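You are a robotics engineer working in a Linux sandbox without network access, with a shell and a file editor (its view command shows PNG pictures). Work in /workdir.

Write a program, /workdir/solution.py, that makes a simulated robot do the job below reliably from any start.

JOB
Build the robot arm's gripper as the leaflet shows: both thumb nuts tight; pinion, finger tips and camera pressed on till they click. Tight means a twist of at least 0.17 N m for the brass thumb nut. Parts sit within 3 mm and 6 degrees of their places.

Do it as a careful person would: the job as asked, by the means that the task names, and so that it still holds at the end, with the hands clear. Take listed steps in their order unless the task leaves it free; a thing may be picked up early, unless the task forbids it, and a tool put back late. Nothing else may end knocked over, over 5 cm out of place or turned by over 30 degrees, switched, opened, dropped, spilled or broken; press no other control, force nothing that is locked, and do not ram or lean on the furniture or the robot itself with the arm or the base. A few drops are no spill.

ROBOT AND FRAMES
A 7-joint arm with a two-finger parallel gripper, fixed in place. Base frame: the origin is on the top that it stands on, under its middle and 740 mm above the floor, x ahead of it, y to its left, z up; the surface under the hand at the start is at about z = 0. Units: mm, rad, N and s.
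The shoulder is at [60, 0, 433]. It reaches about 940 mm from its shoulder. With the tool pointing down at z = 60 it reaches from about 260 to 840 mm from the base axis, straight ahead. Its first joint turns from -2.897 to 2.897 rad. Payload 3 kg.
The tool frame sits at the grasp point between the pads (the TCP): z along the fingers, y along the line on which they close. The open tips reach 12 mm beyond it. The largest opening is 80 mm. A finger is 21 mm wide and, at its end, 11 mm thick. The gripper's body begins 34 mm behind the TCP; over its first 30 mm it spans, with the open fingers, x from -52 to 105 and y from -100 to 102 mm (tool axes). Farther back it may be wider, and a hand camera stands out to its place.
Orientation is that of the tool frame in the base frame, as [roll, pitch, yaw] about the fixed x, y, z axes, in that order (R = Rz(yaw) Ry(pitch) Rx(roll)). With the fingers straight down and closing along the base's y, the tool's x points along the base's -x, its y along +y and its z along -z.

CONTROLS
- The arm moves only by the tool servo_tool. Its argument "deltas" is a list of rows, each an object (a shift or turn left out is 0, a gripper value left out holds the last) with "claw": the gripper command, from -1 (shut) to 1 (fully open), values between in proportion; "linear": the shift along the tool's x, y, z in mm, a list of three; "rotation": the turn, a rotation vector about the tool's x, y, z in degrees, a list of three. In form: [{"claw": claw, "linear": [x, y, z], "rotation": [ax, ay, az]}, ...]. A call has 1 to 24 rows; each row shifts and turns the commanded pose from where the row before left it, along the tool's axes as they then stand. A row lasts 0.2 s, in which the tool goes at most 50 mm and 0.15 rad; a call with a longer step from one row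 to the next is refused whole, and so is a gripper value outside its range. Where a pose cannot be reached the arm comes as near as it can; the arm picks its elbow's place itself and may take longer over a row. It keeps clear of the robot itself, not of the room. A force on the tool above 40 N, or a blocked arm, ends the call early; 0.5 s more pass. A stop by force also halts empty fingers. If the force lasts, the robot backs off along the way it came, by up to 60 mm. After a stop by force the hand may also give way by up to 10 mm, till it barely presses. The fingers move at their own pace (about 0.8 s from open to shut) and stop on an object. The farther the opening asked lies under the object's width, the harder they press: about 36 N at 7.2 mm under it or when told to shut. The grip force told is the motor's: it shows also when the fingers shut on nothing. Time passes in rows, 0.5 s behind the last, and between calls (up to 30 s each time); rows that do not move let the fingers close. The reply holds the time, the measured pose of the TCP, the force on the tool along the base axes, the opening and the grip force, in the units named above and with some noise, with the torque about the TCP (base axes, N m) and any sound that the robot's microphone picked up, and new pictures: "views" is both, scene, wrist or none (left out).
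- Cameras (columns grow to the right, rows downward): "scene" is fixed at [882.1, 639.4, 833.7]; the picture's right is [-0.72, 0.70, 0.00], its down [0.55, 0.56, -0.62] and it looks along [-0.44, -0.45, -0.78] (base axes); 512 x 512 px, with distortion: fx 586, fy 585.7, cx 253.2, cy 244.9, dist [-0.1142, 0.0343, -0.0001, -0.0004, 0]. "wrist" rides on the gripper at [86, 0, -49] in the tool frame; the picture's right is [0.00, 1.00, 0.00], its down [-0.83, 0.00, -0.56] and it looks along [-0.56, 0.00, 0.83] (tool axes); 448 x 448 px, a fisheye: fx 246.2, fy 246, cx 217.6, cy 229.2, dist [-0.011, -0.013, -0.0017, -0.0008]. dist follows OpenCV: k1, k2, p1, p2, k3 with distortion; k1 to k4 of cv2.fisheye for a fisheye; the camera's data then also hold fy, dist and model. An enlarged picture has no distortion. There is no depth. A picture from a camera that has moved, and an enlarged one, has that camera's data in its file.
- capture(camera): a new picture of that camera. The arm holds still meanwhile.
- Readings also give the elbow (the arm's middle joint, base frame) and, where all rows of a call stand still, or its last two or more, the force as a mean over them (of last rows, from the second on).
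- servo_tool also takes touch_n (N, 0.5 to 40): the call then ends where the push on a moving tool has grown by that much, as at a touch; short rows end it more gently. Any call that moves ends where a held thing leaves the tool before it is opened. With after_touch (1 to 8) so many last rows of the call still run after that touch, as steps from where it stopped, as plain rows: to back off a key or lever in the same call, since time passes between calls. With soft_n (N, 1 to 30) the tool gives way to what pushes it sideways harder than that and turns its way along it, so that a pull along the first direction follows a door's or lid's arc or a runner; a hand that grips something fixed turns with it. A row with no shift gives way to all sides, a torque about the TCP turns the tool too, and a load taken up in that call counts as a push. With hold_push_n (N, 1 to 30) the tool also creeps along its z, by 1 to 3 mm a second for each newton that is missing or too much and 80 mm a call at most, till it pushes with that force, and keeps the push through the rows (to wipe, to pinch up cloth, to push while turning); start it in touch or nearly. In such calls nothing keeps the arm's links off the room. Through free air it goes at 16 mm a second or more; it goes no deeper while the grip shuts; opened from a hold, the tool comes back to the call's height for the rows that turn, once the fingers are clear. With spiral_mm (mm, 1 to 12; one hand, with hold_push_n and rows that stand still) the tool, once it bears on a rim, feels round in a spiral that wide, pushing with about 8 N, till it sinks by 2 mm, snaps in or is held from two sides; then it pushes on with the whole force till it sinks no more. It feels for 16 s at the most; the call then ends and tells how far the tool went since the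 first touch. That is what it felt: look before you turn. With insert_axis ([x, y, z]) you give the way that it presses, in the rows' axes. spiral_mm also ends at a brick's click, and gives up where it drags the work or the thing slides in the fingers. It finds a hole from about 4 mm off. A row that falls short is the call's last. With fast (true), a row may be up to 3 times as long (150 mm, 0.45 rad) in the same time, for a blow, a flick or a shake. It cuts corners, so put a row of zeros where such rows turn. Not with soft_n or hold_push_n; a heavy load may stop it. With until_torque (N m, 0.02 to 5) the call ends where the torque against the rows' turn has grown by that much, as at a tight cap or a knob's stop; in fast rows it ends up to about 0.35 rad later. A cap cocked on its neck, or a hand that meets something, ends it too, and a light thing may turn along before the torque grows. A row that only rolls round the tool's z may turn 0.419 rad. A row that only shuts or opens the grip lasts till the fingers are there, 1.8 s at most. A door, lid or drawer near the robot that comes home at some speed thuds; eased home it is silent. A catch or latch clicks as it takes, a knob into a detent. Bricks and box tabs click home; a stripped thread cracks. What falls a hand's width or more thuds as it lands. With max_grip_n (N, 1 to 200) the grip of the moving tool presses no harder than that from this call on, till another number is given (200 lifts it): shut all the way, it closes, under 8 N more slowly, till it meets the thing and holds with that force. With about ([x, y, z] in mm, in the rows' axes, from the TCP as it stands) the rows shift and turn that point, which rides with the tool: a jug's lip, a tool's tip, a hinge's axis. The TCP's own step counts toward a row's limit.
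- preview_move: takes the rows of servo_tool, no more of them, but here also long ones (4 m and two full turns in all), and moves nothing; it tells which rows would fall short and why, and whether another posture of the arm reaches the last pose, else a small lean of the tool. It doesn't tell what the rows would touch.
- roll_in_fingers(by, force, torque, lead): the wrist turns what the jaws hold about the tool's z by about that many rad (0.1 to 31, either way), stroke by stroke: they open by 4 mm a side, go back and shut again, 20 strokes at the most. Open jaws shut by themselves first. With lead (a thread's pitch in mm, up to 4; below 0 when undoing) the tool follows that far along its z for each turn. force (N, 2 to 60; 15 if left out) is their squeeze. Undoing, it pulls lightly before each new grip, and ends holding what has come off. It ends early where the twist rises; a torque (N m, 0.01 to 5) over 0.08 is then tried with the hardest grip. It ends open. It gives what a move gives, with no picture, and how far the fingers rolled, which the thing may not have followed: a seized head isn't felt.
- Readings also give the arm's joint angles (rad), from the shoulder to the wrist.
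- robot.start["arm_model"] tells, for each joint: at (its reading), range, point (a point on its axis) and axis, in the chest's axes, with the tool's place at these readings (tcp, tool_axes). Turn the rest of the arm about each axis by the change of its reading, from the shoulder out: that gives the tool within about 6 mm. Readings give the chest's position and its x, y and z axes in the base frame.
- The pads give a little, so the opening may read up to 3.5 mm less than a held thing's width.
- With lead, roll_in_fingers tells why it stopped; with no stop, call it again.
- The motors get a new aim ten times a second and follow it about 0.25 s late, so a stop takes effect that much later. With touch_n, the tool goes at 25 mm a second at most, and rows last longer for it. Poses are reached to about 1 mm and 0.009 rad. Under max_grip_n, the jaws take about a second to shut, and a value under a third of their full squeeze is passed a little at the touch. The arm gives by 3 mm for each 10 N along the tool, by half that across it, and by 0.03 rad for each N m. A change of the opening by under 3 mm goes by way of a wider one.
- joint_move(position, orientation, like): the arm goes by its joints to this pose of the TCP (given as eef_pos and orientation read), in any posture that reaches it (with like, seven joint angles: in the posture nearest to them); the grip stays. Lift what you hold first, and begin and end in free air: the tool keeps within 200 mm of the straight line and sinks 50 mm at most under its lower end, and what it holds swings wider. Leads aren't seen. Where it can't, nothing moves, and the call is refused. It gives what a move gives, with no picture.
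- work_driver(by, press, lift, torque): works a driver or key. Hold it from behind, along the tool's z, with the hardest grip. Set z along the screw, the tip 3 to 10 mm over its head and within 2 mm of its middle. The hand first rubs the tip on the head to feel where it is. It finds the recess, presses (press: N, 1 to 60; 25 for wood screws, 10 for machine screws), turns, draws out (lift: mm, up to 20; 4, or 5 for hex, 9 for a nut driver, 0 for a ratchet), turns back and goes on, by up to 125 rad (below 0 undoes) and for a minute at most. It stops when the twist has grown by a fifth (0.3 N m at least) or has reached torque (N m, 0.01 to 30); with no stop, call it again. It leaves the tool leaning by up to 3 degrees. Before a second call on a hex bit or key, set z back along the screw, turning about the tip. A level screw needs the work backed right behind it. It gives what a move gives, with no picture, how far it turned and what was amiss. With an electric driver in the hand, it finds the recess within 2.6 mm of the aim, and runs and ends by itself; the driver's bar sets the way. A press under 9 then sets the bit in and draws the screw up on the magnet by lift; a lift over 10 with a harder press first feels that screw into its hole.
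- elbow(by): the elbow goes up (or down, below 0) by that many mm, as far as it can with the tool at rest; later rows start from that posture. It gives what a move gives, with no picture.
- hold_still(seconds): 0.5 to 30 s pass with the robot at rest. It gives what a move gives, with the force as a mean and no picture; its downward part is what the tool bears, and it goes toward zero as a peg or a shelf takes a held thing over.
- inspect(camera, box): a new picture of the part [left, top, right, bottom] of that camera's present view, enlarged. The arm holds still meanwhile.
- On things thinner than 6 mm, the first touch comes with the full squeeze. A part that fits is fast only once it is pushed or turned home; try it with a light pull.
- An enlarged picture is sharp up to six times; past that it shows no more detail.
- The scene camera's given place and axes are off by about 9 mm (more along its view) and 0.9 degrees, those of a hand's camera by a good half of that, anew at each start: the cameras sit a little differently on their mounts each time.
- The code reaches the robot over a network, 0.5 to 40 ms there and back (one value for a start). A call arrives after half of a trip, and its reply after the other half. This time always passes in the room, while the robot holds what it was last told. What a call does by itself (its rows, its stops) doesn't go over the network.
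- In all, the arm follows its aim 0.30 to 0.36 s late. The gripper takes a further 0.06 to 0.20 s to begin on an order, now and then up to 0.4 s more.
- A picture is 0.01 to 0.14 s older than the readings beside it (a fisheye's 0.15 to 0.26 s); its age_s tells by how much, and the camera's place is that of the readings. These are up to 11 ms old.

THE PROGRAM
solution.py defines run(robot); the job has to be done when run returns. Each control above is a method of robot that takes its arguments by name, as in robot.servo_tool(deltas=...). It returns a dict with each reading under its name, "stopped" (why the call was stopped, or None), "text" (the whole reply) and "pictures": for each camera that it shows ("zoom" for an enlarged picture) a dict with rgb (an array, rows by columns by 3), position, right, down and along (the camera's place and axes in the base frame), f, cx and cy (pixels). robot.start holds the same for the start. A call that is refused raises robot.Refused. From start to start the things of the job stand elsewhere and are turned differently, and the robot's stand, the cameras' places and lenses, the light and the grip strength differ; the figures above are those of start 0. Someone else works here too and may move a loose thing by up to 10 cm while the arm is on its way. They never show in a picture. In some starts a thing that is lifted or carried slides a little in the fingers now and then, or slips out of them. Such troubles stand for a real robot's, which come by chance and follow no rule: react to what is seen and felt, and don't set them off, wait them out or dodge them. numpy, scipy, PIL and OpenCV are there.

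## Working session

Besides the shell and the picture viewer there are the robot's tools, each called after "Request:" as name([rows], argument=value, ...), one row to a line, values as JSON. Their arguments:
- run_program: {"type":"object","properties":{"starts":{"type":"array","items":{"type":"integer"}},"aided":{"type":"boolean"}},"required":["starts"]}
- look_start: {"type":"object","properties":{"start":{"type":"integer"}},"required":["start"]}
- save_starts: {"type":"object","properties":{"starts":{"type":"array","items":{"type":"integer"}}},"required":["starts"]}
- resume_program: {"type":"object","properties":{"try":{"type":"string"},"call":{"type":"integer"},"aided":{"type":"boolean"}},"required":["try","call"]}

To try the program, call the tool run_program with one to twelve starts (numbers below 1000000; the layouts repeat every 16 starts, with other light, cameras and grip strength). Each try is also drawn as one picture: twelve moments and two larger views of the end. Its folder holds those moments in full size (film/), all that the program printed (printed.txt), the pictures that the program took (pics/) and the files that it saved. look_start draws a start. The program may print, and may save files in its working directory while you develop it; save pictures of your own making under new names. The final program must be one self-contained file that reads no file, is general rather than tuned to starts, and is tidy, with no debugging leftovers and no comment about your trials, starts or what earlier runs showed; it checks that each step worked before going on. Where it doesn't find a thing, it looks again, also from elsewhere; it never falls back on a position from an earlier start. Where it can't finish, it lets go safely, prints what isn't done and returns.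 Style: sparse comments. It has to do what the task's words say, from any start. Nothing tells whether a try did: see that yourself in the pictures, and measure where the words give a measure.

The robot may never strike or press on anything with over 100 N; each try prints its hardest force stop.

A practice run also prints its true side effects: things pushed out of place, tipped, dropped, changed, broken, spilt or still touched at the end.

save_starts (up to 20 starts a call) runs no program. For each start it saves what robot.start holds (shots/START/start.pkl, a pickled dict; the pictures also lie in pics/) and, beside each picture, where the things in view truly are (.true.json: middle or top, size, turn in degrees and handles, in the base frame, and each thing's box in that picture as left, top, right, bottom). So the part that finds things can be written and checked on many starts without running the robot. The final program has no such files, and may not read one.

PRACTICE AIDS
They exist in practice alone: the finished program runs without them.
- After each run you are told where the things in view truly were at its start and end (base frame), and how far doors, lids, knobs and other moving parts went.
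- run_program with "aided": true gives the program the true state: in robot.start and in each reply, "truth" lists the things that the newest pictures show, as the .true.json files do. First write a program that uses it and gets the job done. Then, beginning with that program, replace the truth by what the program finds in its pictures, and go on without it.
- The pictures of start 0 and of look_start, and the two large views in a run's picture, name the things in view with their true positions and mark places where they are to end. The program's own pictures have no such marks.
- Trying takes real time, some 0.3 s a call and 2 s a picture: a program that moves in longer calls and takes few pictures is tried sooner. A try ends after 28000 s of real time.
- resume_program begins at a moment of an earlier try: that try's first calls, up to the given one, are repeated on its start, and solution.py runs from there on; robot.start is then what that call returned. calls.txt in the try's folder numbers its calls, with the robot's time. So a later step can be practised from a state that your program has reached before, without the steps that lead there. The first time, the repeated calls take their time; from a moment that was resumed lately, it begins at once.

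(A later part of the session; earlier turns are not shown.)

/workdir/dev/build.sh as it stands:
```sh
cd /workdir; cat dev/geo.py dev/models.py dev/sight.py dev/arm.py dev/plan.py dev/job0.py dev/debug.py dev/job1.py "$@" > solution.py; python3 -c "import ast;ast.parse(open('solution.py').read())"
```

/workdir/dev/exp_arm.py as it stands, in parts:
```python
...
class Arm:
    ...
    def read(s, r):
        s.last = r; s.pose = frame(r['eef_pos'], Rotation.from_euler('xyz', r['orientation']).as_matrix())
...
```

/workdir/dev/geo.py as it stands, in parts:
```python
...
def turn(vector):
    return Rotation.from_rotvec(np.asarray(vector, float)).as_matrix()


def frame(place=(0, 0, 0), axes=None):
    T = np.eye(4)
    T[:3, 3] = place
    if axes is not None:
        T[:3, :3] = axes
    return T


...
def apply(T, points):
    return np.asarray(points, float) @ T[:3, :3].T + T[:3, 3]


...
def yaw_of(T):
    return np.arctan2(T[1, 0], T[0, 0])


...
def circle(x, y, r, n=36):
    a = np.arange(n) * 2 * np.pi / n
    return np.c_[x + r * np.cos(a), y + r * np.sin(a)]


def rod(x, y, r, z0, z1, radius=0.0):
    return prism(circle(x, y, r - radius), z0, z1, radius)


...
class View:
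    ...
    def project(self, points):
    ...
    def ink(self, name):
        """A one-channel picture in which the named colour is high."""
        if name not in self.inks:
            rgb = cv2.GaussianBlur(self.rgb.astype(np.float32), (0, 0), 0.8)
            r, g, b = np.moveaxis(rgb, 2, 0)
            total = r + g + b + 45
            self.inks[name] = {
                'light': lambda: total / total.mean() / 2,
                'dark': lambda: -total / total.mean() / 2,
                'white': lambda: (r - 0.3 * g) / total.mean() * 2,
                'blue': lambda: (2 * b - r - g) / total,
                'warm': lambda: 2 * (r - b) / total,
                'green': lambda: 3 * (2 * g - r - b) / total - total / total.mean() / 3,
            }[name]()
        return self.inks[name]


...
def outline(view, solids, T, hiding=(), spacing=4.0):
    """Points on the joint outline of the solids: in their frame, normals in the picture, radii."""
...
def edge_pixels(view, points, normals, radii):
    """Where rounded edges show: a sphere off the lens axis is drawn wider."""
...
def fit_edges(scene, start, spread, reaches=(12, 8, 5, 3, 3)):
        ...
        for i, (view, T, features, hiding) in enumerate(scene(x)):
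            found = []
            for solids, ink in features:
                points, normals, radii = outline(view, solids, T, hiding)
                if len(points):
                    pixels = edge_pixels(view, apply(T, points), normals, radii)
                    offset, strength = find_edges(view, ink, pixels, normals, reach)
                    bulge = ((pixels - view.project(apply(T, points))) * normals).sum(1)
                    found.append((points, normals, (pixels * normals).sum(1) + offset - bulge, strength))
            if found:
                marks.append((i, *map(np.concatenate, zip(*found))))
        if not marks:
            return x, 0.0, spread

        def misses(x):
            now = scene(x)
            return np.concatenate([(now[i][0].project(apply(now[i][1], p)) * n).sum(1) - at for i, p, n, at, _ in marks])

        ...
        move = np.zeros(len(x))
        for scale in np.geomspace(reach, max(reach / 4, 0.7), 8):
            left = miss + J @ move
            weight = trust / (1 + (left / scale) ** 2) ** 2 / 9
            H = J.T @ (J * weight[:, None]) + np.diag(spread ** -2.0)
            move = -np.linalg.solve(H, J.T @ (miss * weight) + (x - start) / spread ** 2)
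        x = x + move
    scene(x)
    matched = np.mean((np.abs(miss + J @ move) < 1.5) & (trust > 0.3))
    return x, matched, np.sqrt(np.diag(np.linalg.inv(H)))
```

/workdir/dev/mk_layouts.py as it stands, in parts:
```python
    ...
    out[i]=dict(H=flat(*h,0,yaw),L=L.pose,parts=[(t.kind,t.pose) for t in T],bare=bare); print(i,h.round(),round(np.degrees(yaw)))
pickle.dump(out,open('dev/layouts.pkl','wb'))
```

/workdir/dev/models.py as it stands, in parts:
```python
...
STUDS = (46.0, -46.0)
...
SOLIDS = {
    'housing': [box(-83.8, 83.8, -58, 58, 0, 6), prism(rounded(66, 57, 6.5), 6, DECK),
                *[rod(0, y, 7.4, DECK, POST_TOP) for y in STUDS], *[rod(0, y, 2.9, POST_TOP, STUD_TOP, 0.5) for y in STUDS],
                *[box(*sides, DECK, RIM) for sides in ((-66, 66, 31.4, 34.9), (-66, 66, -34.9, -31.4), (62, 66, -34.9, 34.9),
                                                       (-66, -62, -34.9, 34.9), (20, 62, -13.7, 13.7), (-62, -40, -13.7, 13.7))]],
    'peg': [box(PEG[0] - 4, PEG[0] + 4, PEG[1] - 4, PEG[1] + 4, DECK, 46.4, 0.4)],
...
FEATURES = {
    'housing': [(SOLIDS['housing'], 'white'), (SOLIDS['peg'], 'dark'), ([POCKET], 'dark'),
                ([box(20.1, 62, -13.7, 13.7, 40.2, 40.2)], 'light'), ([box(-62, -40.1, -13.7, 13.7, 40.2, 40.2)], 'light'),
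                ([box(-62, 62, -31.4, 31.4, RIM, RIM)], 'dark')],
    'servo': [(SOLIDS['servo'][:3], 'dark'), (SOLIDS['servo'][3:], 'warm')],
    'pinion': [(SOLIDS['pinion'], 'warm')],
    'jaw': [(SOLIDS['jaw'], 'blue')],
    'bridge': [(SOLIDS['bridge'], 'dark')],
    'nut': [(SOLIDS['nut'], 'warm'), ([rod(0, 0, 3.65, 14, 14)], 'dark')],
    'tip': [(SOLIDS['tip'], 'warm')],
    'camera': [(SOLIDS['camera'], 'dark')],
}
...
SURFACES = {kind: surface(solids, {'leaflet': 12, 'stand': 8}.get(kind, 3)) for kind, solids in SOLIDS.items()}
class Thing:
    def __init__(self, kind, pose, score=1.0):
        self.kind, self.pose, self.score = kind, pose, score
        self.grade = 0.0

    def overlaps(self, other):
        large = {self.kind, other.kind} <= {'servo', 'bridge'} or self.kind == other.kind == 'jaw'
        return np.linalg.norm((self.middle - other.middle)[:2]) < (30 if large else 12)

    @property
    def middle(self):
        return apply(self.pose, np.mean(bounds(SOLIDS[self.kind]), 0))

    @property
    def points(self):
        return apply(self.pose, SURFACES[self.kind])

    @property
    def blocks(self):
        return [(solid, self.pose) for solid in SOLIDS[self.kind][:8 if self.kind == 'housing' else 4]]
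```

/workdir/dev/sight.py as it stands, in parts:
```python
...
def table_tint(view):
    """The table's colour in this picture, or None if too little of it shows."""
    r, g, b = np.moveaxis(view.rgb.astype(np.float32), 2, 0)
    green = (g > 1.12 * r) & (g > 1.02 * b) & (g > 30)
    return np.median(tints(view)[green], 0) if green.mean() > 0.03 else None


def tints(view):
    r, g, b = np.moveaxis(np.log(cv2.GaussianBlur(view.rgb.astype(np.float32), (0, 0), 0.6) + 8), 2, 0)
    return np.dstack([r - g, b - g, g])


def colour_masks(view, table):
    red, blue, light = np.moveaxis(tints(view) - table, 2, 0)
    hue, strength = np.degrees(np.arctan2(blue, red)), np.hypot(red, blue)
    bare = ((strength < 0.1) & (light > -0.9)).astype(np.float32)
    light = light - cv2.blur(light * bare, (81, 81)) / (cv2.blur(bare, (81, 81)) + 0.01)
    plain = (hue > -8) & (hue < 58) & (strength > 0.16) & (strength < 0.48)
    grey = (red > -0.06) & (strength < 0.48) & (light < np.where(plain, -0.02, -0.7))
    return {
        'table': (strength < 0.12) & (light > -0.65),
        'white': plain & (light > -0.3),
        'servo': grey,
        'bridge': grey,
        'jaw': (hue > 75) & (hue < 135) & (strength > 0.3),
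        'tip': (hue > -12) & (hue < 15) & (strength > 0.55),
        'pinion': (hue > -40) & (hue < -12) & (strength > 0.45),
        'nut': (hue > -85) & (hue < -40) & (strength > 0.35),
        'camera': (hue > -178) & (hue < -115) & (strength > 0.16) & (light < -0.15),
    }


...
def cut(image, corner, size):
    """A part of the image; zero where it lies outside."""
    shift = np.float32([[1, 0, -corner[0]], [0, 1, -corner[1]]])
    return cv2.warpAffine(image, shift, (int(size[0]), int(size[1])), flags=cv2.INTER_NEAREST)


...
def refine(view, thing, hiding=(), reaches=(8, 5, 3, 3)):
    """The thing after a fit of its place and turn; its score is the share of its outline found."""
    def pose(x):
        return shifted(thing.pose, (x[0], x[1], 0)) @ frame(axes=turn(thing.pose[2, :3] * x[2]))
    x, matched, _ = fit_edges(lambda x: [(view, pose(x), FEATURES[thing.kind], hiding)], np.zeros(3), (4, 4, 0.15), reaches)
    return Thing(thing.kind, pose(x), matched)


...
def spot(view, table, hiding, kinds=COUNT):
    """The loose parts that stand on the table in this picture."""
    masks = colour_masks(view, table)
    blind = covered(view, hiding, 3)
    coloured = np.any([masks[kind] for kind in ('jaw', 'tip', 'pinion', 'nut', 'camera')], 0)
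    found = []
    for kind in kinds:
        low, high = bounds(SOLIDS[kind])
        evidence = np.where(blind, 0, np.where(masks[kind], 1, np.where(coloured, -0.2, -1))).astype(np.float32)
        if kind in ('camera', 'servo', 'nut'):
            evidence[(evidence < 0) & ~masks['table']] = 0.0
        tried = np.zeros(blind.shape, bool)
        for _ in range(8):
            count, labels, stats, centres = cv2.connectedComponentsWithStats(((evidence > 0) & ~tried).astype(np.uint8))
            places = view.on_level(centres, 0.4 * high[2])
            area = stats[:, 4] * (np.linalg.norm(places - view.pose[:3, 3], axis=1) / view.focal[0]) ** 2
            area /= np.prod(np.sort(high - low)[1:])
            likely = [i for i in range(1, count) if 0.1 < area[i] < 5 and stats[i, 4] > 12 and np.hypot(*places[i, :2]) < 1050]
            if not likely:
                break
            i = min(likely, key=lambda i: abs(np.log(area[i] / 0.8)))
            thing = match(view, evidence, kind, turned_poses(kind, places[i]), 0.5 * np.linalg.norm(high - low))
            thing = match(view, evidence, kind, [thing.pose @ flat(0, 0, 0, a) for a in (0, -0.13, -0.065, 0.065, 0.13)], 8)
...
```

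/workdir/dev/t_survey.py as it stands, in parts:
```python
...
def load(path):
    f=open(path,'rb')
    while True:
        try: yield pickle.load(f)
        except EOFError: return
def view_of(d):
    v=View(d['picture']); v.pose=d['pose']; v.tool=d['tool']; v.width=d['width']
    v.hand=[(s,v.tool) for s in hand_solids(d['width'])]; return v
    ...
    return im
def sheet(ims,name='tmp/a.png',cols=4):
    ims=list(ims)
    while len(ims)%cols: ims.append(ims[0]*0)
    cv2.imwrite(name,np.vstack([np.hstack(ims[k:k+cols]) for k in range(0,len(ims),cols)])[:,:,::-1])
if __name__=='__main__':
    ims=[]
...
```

```bash
cd /workdir && sed -e "s/the force on the tool changed by as much as was asked; the commanded pose now lies on the row's line, as far along as the tool got/TOUCH/" runs/019_start2/printed.txt | cut -c1-330 | sed -n 3,135p | grep -v "lifted\|travel True\|shut "
```

```text
servo 51.0
  located servo [275.1   5.4] 163.3 0.62 0.69
  options 0
  shift -18 0 30.5 3.14 -0.25 [360. 133.]
    close [ 0.09  0.37 -0.  ] [0.    0.    0.024] 0.83
    down 71.2 tcp [298.1  56.8  45.1] F [ 0.4  0.3 -0.4] [0.02, 0.01, 0.02] w 34.0 0.0 []
    in hand [-0.624 -0.364  0.537  0.005 -0.008 -0.003] 0.84 [0.534 0.175 0.471 0.008 0.021 0.009]
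    set down 78.5 tcp [143.6  36.8  45. ] F [ 0.2 -0.1  0.2] [-0.03, 0.04, -0.04] w 18.6 44.0 ["stopped in row 6: TOUCH"]
  located servo [370.5 129. ] 163.4 0.84 0.98
  options 2
    close [-0.39  0.29 -0.  ] [ 0.     0.    -0.001] 0.82
    down 94.0 tcp [143.5  35.8  43. ] F [0.6 0.1 0.1] [-0.02, 0.02, 0.04] w 33.8 0.1 []
    in hand [-0.767 -0.149  0.559 -0.     0.002  0.001] 0.89 [0.849 0.172 0.561 0.007 0.032 0.01 ]
  pick ok 3.14 20.000000000000004 30.5
    in hand [-0.66  -0.144  0.543 -0.    -0.004  0.001] 0.93 [0.588 0.161 0.416 0.007 0.019 0.009]
    over 106.3 tcp [-17.    0.3  81.6] F [ 0.3  0.  -0.7] [0.01, 0.02, -0.01] w 18.8 44.2 []
    in, left 1.2 109.7 tcp [-16.9   0.1  50.3] F [-0.7 -0.8  0.1] [0.02, 0.0, -0.04] w 18.8 44.4 ["stopped in row 12: TOUCH"]
    open 111.6 tcp [-16.8   0.1  50.2] F [0.3 0.1 0.2] [-0.02, -0.02, -0.01] w 25.8 0.2 []
    truth black gripper servo [-9.8  0.7 30.9] 45.0 0 [7.0, 54.0] {}
pinion 114.3
  located pinion [561.4 226.2] 14.8 0.85 1.0
  options 50
    close [-0.03 -0.18  0.  ] [0.    0.    0.002] 0.98
    down 129.1 tcp [-57.   97.8  15.8] F [ 0.2 -0.9  0.7] [0.0, 0.01, -0.03] w 48.8 0.1 []
    in hand [ 0.046 -0.135  0.274  0.001 -0.022  0.001] 0.99 [0.521 0.123 0.416 0.008 0.014 0.007]
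  pick ok 5.69 35.30720336045178 2.2
    in hand [ 0.018 -0.146  0.358  0.001 -0.021 -0.   ] 0.98 [0.562 0.125 0.448 0.008 0.015 0.008]
    over 141.0 tcp [-0.9  1.3 73. ] F [ 0.2 -0.3  0. ] [0.02, -0.03, 0.03] w 34.0 43.9 []
    in, left 6.6 142.5 tcp [-1.4  1.5 68.1] F [ 0.3 -0.5  0.1] [0.01, -0.01, -0.02] w 34.0 44.1 ["stopped in row 4: TOUCH"]
    push 8 {} 144.8 tcp [-1.   1.1 62.1] F [-2.2 -1.   6.1] [-0.05, 0.03, -0.05] w 34.0 43.9 ['heard: snap']
      left 0.6
    push 14 {} 147.1 tcp [-1.   1.1 62.1] F [-4.4 -2.7 13.4] [-0.1, 0.01, -0.02] w 34.0 43.8 []
      left 0.6
    push 20 {} 149.3 tcp [-1.1  1.2 62. ] F [-6.8 -3.8 19.9] [-0.1, 0.09, 0.04] w 34.0 43.9 []
      left 0.5
    push 28 {} 151.6 tcp [-1.2  1.  61.9] F [-9.  -5.9 27.5] [-0.09, 0.08, -0.02] w 34.0 43.9 []
      left 0.4
    open 154.1 tcp [-1.2  1.  62. ] F [-0.  -0.2  0.3] [0.05, -0.02, -0.05] w 41.2 0.1 []
    truth orange pinion [-0.6 -0.  52.9] -158.0 0 [47.0, 58.0] {}
jaw 1 156.6
  located jaw [501.3 115.7] -41.6 0.77 0.92
  options 3
    close [-0.09 -0.02  0.  ] [ 0.     0.    -0.001] 0.99
    down 169.2 tcp [ 72.8 168.7  39.8] F [-0.5  0.   0. ] [0.03, 0.03, 0.01] w 30.2 0.0 []
    in hand [-0.126 -0.031 -0.692  0.001  0.005 -0.003] 0.99 [1.069 0.199 0.446 0.007 0.029 0.017]
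  pick ok 0.0 16.0 26.5
    in hand [-0.325 -0.098 -0.108  0.002 -0.    -0.001] 0.91 [0.782 0.204 0.75  0.007 0.01  0.017]
    over 184.0 tcp [ 37.8  -0.  102.9] F [-0.3  0.  -0.5] [-0.03, 0.0, 0.03] w 15.2 44.2 []
    in, left -0.5 186.8 tcp [38.7  0.1 73.2] F [-0.4 -0.1  3.2] [-0.04, -0.01, -0.06] w 15.2 44.0 []
    open 189.0 tcp [39.2  0.2 72.1] F [-0.2  0.8  0.2] [-0.01, -0.02, -0.01] w 21.9 0.1 []
    truth blue toothed jaw [ 3.7 11.3 63.9] -135.0 0 [34.0, 91.0] {}
jaw 2 191.4
  located jaw [424.1  48.1] -72.8 0.74 0.89
  options 4
    close [-0.03  0.16  0.  ] [0.    0.    0.001] 0.96
    down 206.4 tcp [193.  152.4  39.4] F [ 0.2  0.  -0.6] [-0.04, -0.03, -0.05] w 23.7 0.0 []
    in hand [ 0.069 -0.024 -0.062  0.    -0.     0.001] 0.95 [1.13  0.305 1.106 0.008 0.024 0.014]
  pick ok 4.71 10.000000000000004 26.5
    in hand [-0.082 -0.117  0.078  0.001 -0.005  0.001] 1.0 [1.11  0.306 1.08  0.008 0.022 0.014]
    over 218.6 tcp [-38.2  -0.3 102.6] F [ 0.1  0.1 -0.5] [0.0, -0.02, 0.03] w 9.1 43.5 []
    in, left -0.1 221.8 tcp [-37.1  -0.3  73.2] F [-0.1  0.4  0.5] [-0.02, 0.01, -0.01] w 9.1 43.6 ["stopped in row 11: TOUCH"]
    open 224.4 tcp [-37.1  -0.3  73.2] F [ 0.1 -0.2  0.2] [0.0, -0.02, 0.0] w 15.6 0.1 []
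    truth blue toothed jaw [ -1.3 -12.   63.9] 45.0 0 [34.0, 91.0] {}
bridge plate 227.1
  located bridge [549.5 507. ] 74.4 0.79 0.4
  options 6
    close [-0.7  -1.36 -0.  ] [ 0.  0. -0.] 0.91
    down 240.2 tcp [-245.9 -109.2   19.7] F [-1.7  0.  -0.7] [-0.03, 0.01, 0.02] w 42.0 0.0 []
    in hand [ 0.362 -0.027 -0.767 -0.001 -0.02   0.008] 0.95 [0.768 0.429 0.745 0.008 0.054 0.009]
  pick ok 3.14 28.000000000000004 6
    in hand [ 0.289 -0.027 -0.805 -0.001 -0.022  0.007] 0.61 [0.642 0.409 0.572 0.007 0.052 0.009]
    over 253.6 tcp [ 0.  -0.1 97.8] F [-0.2  0.1 -0.1] [-0.01, -0.01, -0.01] w 26.6 43.8 []
    in, left -0.0 256.2 tcp [-0.7 -0.2 78.3] F [ 0.1  0.4 -0.1] [-0.05, -0.01, 0.02] w 26.6 43.8 ["stopped in row 8: TOUCH"]
    open 258.6 tcp [-0.7 -0.1 78.3] F [0.1 0.2 0. ] [0.01, -0.01, -0.01] w 33.9 0.0 []
    truth blue toothed jaw [ -1.3 -12.   63.9] 45.0 0 [34.0, 91.0] {}
    truth blue toothed jaw [ 3.  12.  63.9] -135.0 0 [34.0, 91.0] {}
    truth grey bridge plate [-0.6 -0.  67.9] 45.0 0 [59.0, 75.0] {}
thumb nut 1 261.0
  located nut [625.1 271.4] 0.2 0.93 1.0
  options 336
    close [ 0.69  0.24 -0.  ] [0.    0.    0.036] 0.63
    down 273.4 tcp [-136.1  110.8   16.2] F [-0.4  0.3 -0.4] [0.02, 0.02, -0.02] w 38.7 0.0 []
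    in hand [-0.546 -0.023 -0.512  0.     0.014  0.   ] 0.58 [0.7   0.207 0.44  0.009 0.015 0.02 ]
  pick ok 3.4 24.20753116362942 3
    in hand [-0.769 -0.12  -0.421  0.001  0.01  -0.   ] 0.73 [0.725 0.18  0.46  0.009 0.016 0.02 ]
    over 283.0 tcp [-1.2 46.6 96. ] F [-0.1 -0.1 -0.4] [0.0, 0.04, 0.0] w 23.4 44.0 []
    in, left 6.5 284.8 tcp [-1.2 46.6 85.3] F [ 0.6 -1.  -0.2] [0.06, 0.03, 0.0] w 23.4 44.2 ["stopped in row 6: TOUCH"]
    push 4 {} 287.1 tcp [-1.2 46.6 85.3] F [-1.2 -0.8  3.4] [0.06, 0.06, -0.02] w 23.4 45.1 []
    roll 341.5 tcp [-0.3 45.9 83. ] F [0.1 0.  0.1] [-0.01, -0.03, 0.0] w 37.6 0.0 ['fingers rolled: 12.008', 'strokes: 6']
    roll 387.6 tcp [ 0.5 46.7 80.9] F [-0.  -0.1 -0. ] [0.0, 0.01, -0.01] w 37.6 0.0 ['fingers rolled: 12.008', 'strokes: 5']
    roll 442.2 tcp [-0.1 45.7 79. ] F [0.1 0.4 0. ] [0.0, 0.0, -0.03] w 37.6 0.0 ['fingers rolled: 12.008', 'strokes: 5']
    roll 504.1 tcp [ 2.6 46.9 78.7] F [0.1 0.2 0.2] [0.0, 0.0, 0.0] w 37.7 0.1 ['fingers rolled: 11.345', 'strokes: 6']
    roll 573.9 tcp [-0.  46.  78.5] F [-0.   0.   0.3] [0.02, 0.0, -0.03] w 37.6 0.1 ['fingers rolled: 8.587', 'strokes: 7', 'stopped: the twist at the wrist rose to the torque asked for']
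    open 575.0 tcp [ 0.  45.9 78.5] F [-0.3  0.1  0.2] [-0.02, 0.01, 0.0] w 30.7 0.0 []
    truth brass thumb nut [ 0.2 45.9 71.9] 158.0 0 [64.0, 78.0] {}
thumb nut 2 577.4
  located nut [310.  317.4] 7.6 0.92 1.0
  options 140
    close [ 0.21  0.2  -0.  ] [ 0.     0.    -0.011] 0.54
    down 590.2 tcp [  55.8 -145.6   15.9] F [ 0.2 -0.6 -0.1] [0.0, -0.03, -0.02] w 38.5 0.0 []
    in hand [-0.214 -0.156 -0.244  0.     0.016  0.   ] 0.66 [0.908 0.183 0.538 0.009 0.015 0.02 ]
  pick ok 5.24 24.3 3
    in hand [-0.665 -0.08   0.028 -0.001  0.021  0.   ] 0.5 [0.864 0.187 0.521 0.009 0.015 0.02 ]
    over 598.1 tcp [ -0.3 -46.5  94.7] F [-0.2 -0.  -0.5] [-0.02, -0.01, 0.03] w 23.7 43.9 []
    in, left 7.1 599.8 tcp [ -0.1 -46.1  85.6] F [ 0.3  0.3 -0.3] [0.04, 0.02, 0.0] w 23.7 44.1 ["stopped in row 5: TOUCH"]
    push 4 {} 602.0 tcp [ -0.1 -46.1  85.5] F [-1.1 -3.2  3.6] [0.03, 0.0, 0.0] w 23.7 44.2 []
    roll 646.4 tcp [ -0.  -46.1  83.9] F [0.  0.2 0.3] [0.01, 0.0, 0.03] w 38.6 0.1 ['fingers rolled: 12.008', 'strokes: 5']
    roll 701.5 tcp [ -0.  -45.9  82.3] F [ 0.1  0.  -0.1] [0.0, -0.01, -0.01] w 38.1 0.1 ['fingers rolled: 12.008', 'strokes: 5']
    roll 758.1 tcp [ -0.2 -46.2  79.8] F [-0.2  0.4  0.1] [0.01, -0.02, 0.01] w 37.4 0.1 ['fingers rolled: 12.008', 'strokes: 6']
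```

View /workdir/runs/019_start2/film.png

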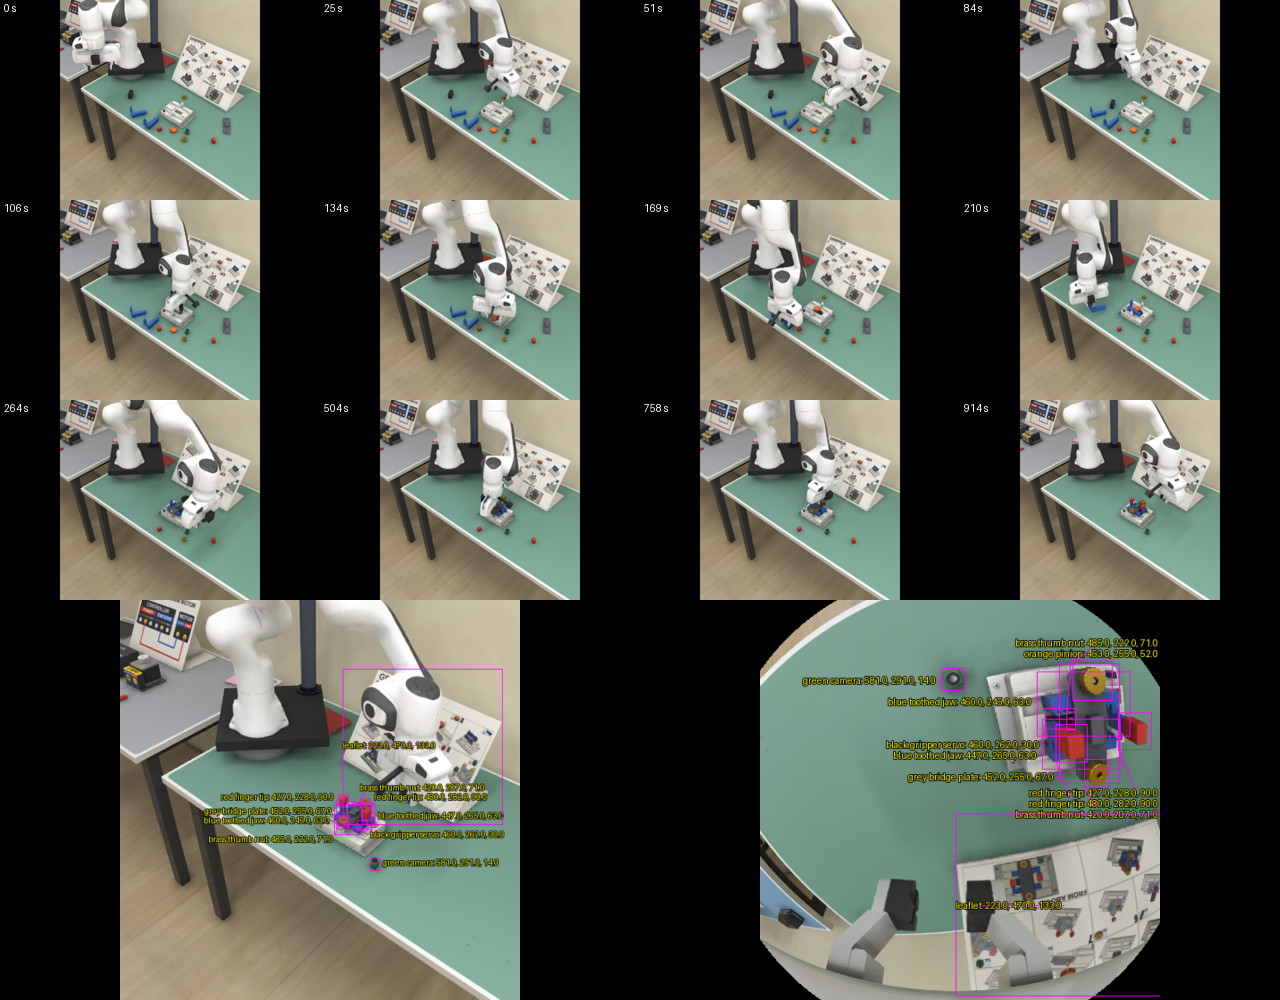

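```bash
cd /workdir && cat > /tmp/p.py <<'E'
import sys; sys.argv=['x']
src=open('dev/t_survey.py').read(); exec(src[:src.index("if __name__")])
np.set_printoptions(precision=2)
ims=[]
for run,xy in (('019_start2',(581,291)),('017_start6',None),('016_start0',(438,314))):
    L=[d for d in load(f'runs/{run}/log.pkl') if 'survey' in d]
    if xy is None:
        xy=[p for p in pickle.load(open('dev/layouts.pkl','rb'))[6]['parts'] if p[0]=='camera'][0][1][:2,3]
    n=0
    for d in L[::-1]:
        v=view_of(d['survey']); c=v.project(np.array([*xy,14.]))[0]
        if not((c>15).all() and (c<430).all()) or n>=(6 if '019' in run else 3): continue
        n+=1
        s=v.focal[0]/np.linalg.norm(v.pose[:3,3]-(*xy,14)); r=int(28*s)
        tb=table_tint(v); m=colour_masks(v,tb); t=tints(v)-tb
        crop=lambda im,i=cv2.INTER_CUBIC: cv2.resize(cut(im,(c-r).astype(int),(2*r,2*r)),(150,150),interpolation=i)
        im=np.zeros_like(v.rgb)
        for k,col in dict(table=(0,70,50),white=(255,255,255),servo=(90,60,90),jaw=(0,0,255),tip=(255,0,0),pinion=(255,128,0),nut=(255,255,0),camera=(0,255,0)).items(): im[m[k]]=col
        g=lambda a,k: np.repeat(np.clip(128+a*k,0,255).astype(np.uint8)[...,None],3,2)
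        ims.append(np.vstack([crop(v.rgb),crop(im,0),crop(g(t[...,0],300),0),crop(g(t[...,1],300),0),crop(g(t[...,2],100),0)]))
cv2.imwrite('tmp/a.png',np.hstack(ims)[:,:,::-1])
E
python3 /tmp/p.py
```

```text
Traceback (most recent call last):
  File "/tmp/p.py", line 6, in <module>
    L=[d for d in load(f'runs/{run}/log.pkl') if 'survey' in d]
                  ~~~~^^^^^^^^^^^^^^^^^^^^^^^
  File "<string>", line 5, in load
FileNotFoundError: [Errno 2] No such file or directory: 'runs/016_start0/log.pkl'
```

View /workdir/tmp/a.png

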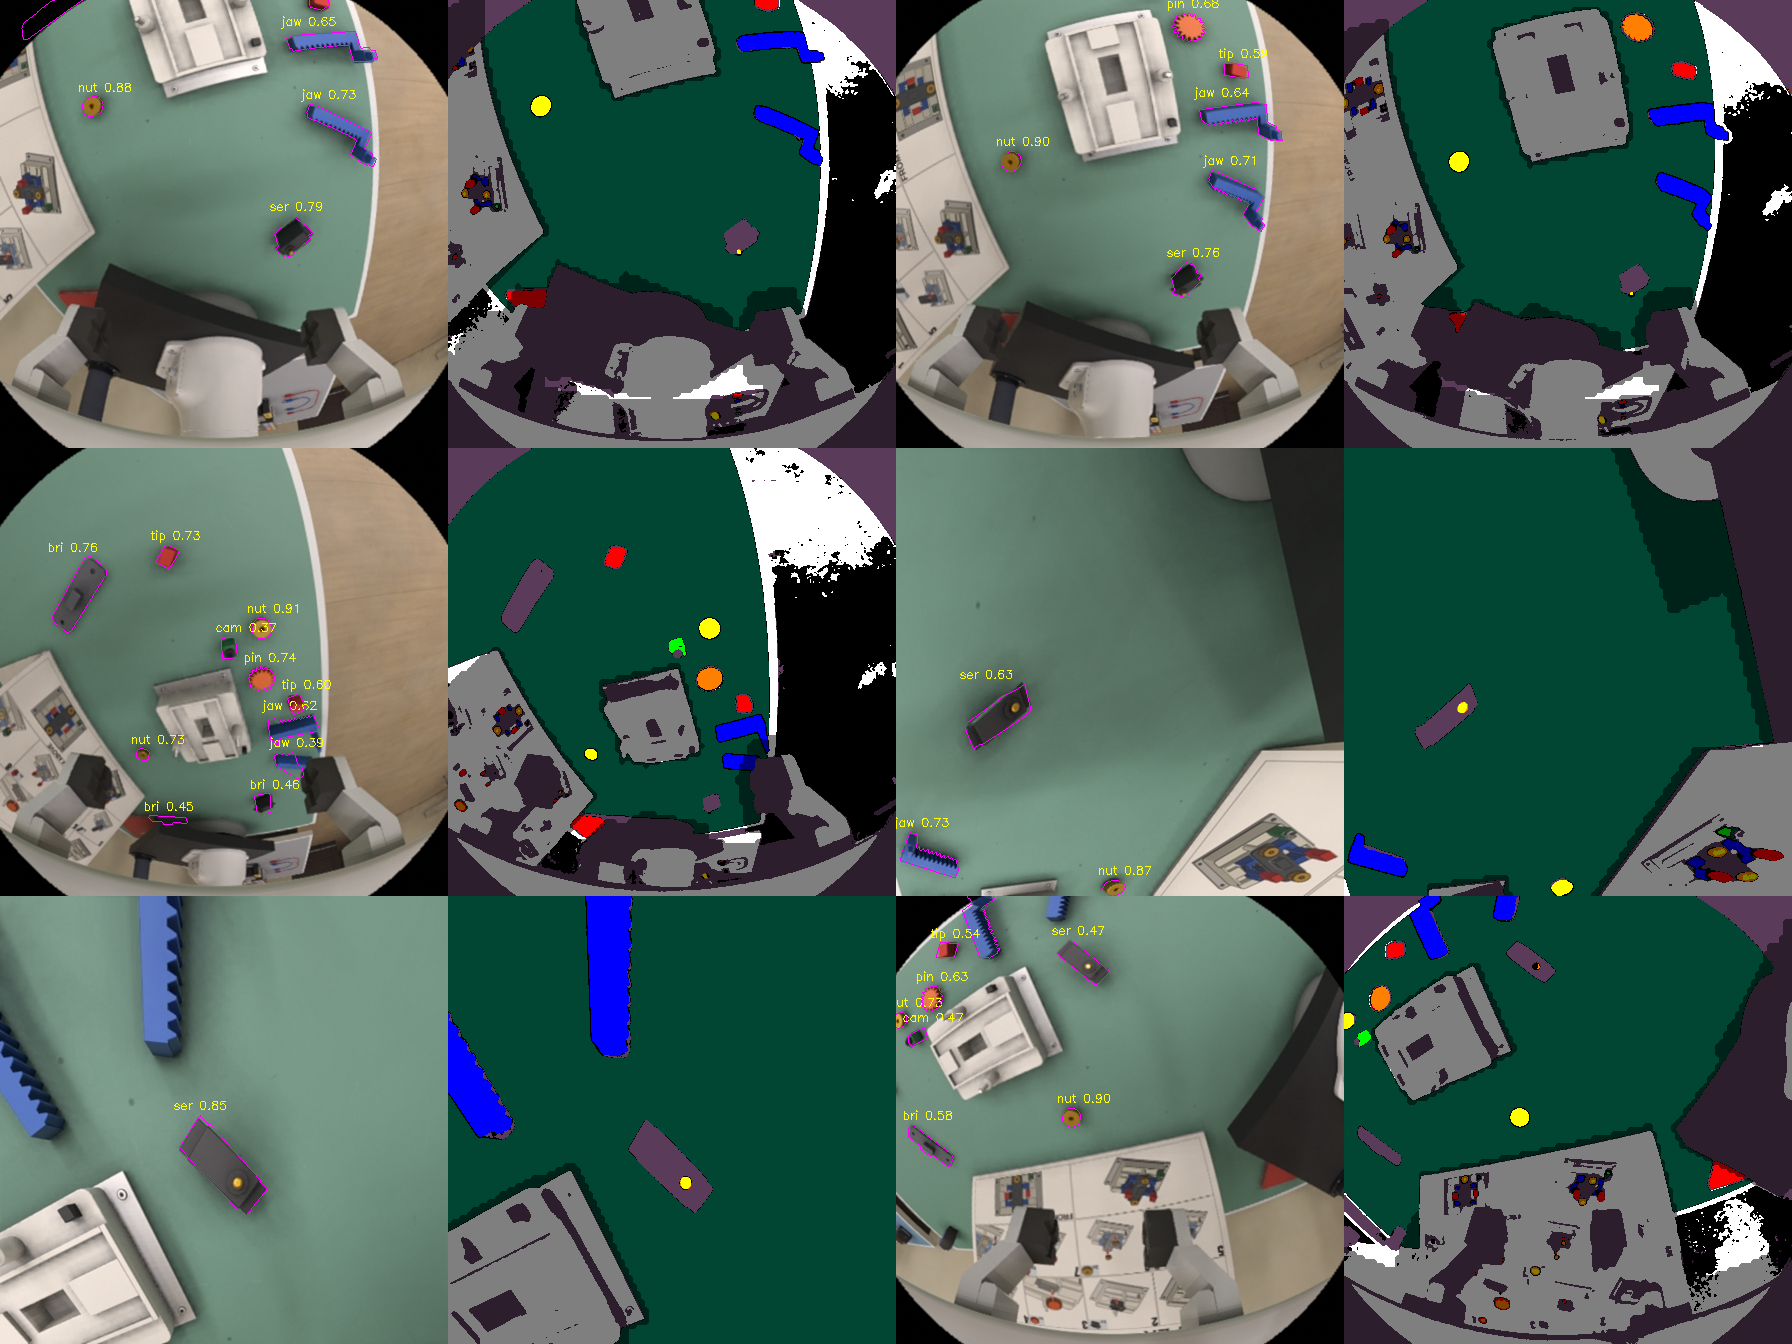

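```bash
cd /workdir && sed -i "s/,('016_start0',(438,314)))/)/" /tmp/p.py && python3 /tmp/p.py && cp tmp/a.png tmp/b.png
```

```text
(no output)
```

View /workdir/tmp/b.png

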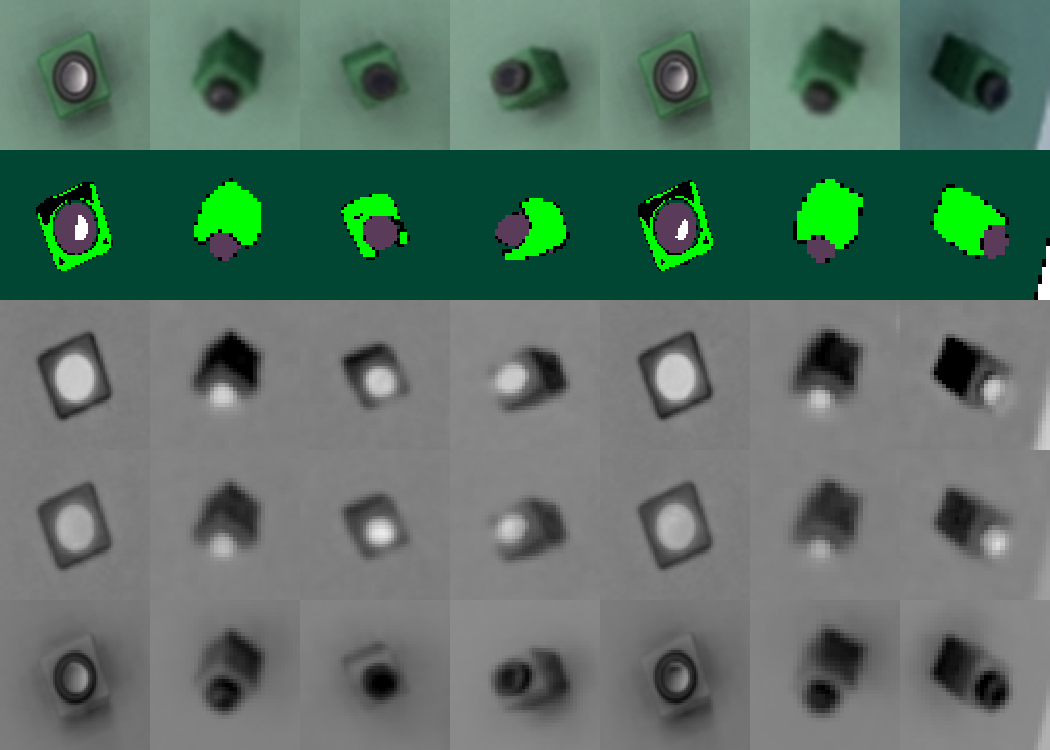

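```bash
cd /workdir && cat > dev/t_hand.py <<'E'
import sys
src=open('dev/t_survey.py').read(); exec(src[:src.index("if __name__")])
def over(v,kind,T,hiding,tag=''):
    im=cv2.resize(v.rgb,None,fx=2,fy=2,interpolation=cv2.INTER_CUBIC)
    for solids,ink in FEATURES[kind]:
        p,n,r=outline(v,solids,T,hiding,7)
        if len(p):
            for q in edge_pixels(v,apply(T,p),n,r): cv2.circle(im,tuple(np.round(q*2+.5).astype(int)),2,(0,255,255),-1)
    im=cv2.resize(im,(400,400),interpolation=cv2.INTER_AREA); cv2.putText(im,tag,(3,14),0,.5,(255,0,255)); return im
if __name__=='__main__':
    ims=[]; kinds=sys.argv[2].split(','); what=sys.argv[3].split(',')
    for i,d in enumerate(load(sys.argv[1])):
        if 'inhand' in d and d['held'][0] in kinds and 'hand' in what:
            v=view_of(d['inhand']); x=d['x']; ims.append(over(v,d['held'][0],v.tool@frame(x[:3],turn(x[3:]))@d['held'][1],v.hand,f'{i} hand'))
        if 'close' in d and d['part'][0] in kinds and 'close' in what:
            v=view_of(d['close']); ims.append(over(v,d['part'][0],d['part'][1],v.hand,f'{i} close'))
        if 'after' in d and d['fixed'][-1][0] in kinds and 'after' in what:
            v=view_of(d['after']); ims.append(over(v,*d['fixed'][-1][:2],v.hand,f'{i} after'))
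    sheet(ims[:12],'tmp/b.png',min(4,len(ims)))
E
python3 dev/t_hand.py runs/019_start2/log.pkl nut,bridge hand,close,after
```

```text
(no output)
```

View /workdir/tmp/b.png

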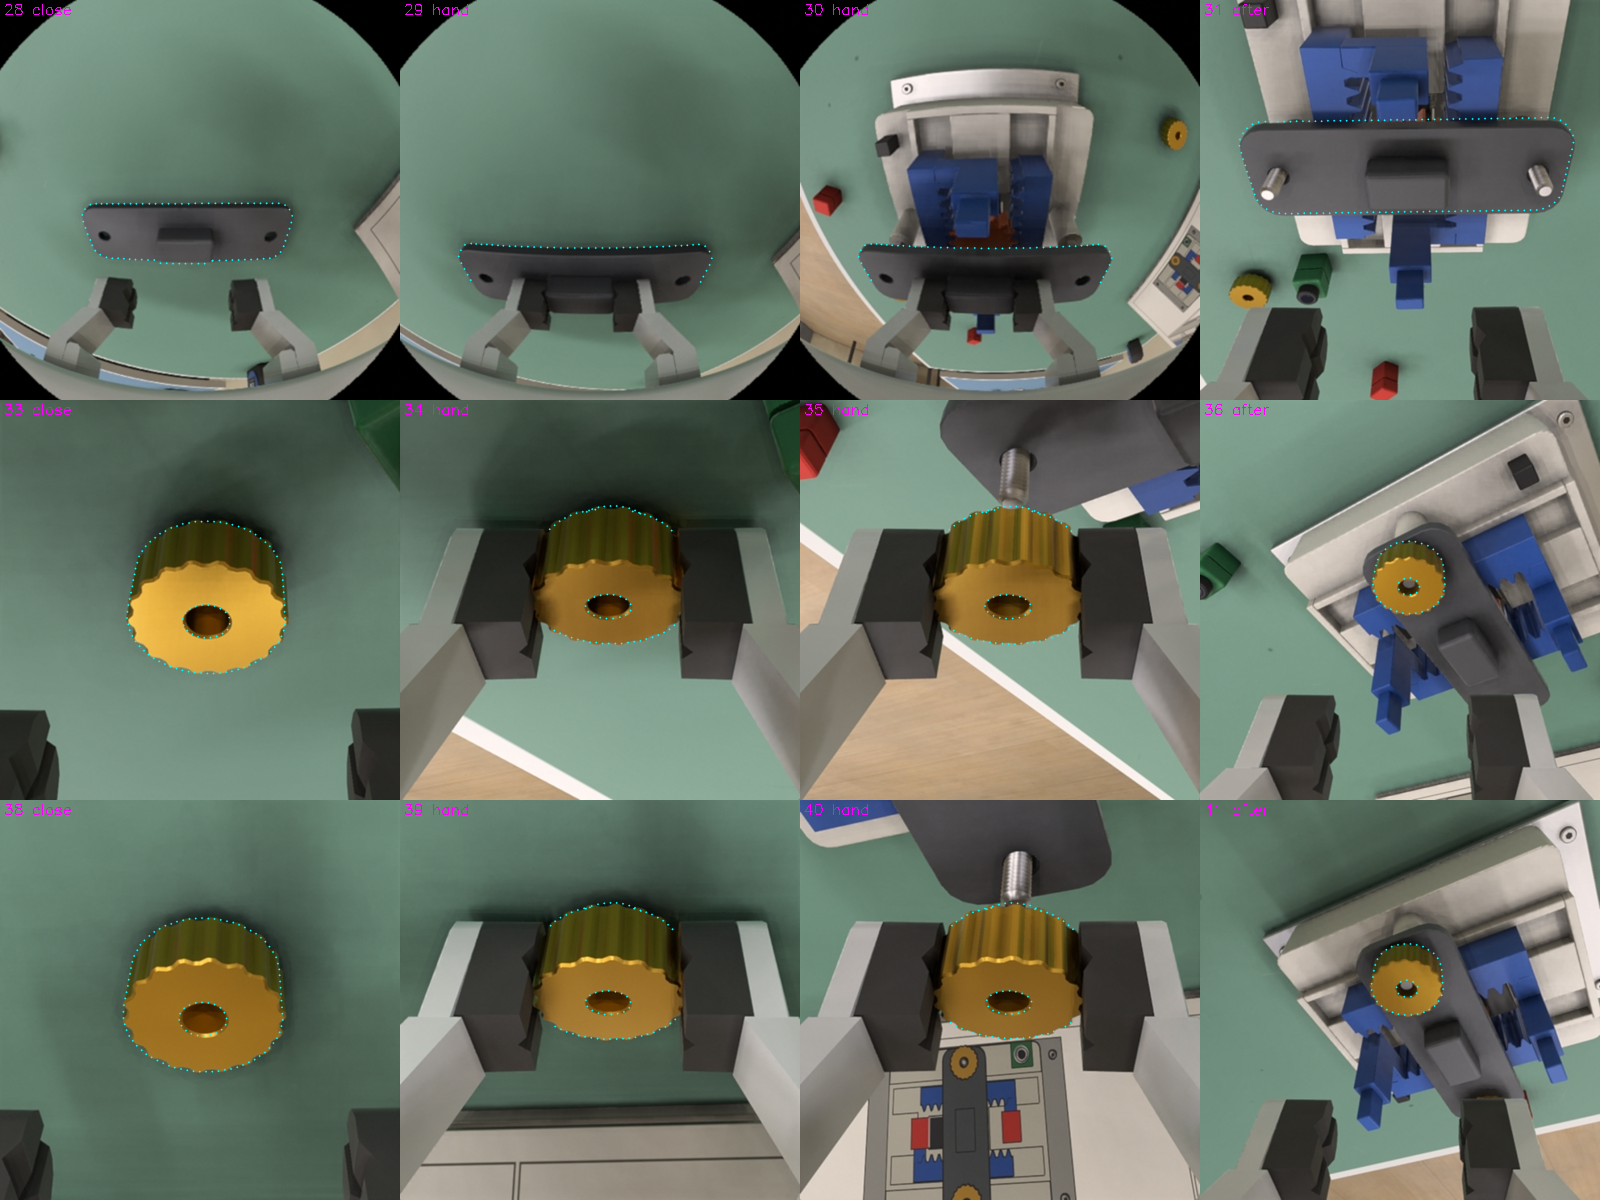

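```bash
cd /workdir && python3 - <<'E'
s=open('dev/geo.py').read()
s=s.replace("""                    found.append((points, normals, (pixels * normals).sum(1) + offset - bulge, strength))
""","""                    leeway = np.maximum(0.45 * view.focal[0] / np.linalg.norm(apply(T, points) - view.pose[:3, 3], axis=1), 1.5)
                    found.append((points, normals, (pixels * normals).sum(1) + offset - bulge, strength, leeway))
""")
s=s.replace("for i, p, n, at, _ in marks])","for i, p, n, at, *_ in marks])")
s=s.replace("matched = np.mean((np.abs(miss + J @ move) < 1.5) & (trust > 0.3))","matched = np.mean((np.abs(miss + J @ move) < np.concatenate([m[5] for m in marks])) & (trust > 0.3))")
s=s.replace("""                'white': lambda""","""                'black': lambda: -1.5 * (2 * g - r - b) / total - total / total.mean() / 2,
                'white': lambda""")
open('dev/geo.py','w').write(s)
s=open('dev/models.py').read()
s=s.replace("""    'bridge': [(SOLIDS['bridge'], 'dark')],""","""    'bridge': [(SOLIDS['bridge'], 'dark'), ([rod(0, y, 3.5, 4, 4) for y in STUDS], 'dark')],""")
s=s.replace("""    'camera': [(SOLIDS['camera'], 'dark')],""","""    'camera': [(SOLIDS['camera'][:1], 'green'), (SOLIDS['camera'][1:], 'black')],""")
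s=s.replace("""    @property
    def points(self):""","""    @property
    def radius(self):
        return np.linalg.norm(np.ptp(SURFACES[self.kind], axis=0)) / 2

    @property
    def points(self):""")
open('dev/models.py','w').write(s)
s=open('dev/sight.py').read()
s=s.replace("(hue > -178) & (hue < -115) & (strength > 0.16) & (light < -0.15)","(hue > -178) & (hue < -115) & (strength > 0.13) & (light < 0.1)")
s=s.replace("""            evidence[(evidence < 0) & ~masks['table']] = 0.0
        tried = np.zeros(blind.shape, bool)
""","""            evidence[(evidence < 0) & ~masks['table']] = 0.0
        if kind == 'camera':
            evidence[masks['servo'] & ~blind] = 0.7
        tried = ~masks[kind]
""")
open('dev/sight.py','w').write(s)
E
cat > /tmp/p.py <<'E'
import sys; sys.argv=['x']
src=open('dev/t_hand.py').read(); exec(src[:src.index("if __name__=='__main__':\n    ims=[]; kinds")])
np.set_printoptions(precision=2)
ims=[]
for run in ('019_start2','017_start6'):
    for d in [d for d in load(f'runs/{run}/log.pkl') if 'survey' in d]:
        v=view_of(d['survey']); tb=table_tint(v)
        hid=[b for t in d['fixed'] for b in Thing(*t).blocks]+v.hand
        for p in spot(v,tb,hid,['camera']):
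            q=refine(v,p,v.hand); print(p.middle[:2].round(),round(p.score,2),q.middle[:2].round(1),round(np.degrees(yaw_of(q.pose))%90),round(q.score,2))
E
python3 /tmp/p.py
```

```text
[583. 293.] 0.57 [582.5 292.9] 46 0.91
[582. 291.] 0.69 [581.6 291.3] 50 1.0
[581. 291.] 0.71 [581.3 290.8] 51 1.0
[582. 292.] 0.72 [581.9 291.3] 54 0.87
[582. 291.] 0.59 [581.8 291.7] 51 0.98
[574. 286.] 0.54 [573.9 285.3] 30 0.56
[581. 291.] 0.69 [581.5 291. ] 50 1.0
[582. 289.] 0.52 [581.9 288.6] 59 0.94
[582. 291.] 0.66 [581.8 291.1] 51 1.0
[582. 291.] 0.43 [581.9 291.2] 31 1.0
[583. 290.] 0.57 [582.7 290.9] 55 1.0
[582. 287.] 0.49 [581.9 287.6] 71 0.75
[582. 291.] 0.65 [581.4 291.1] 50 1.0
[ 649. -276.] 0.55 [ 648.8 -275.4] 68 0.89
```

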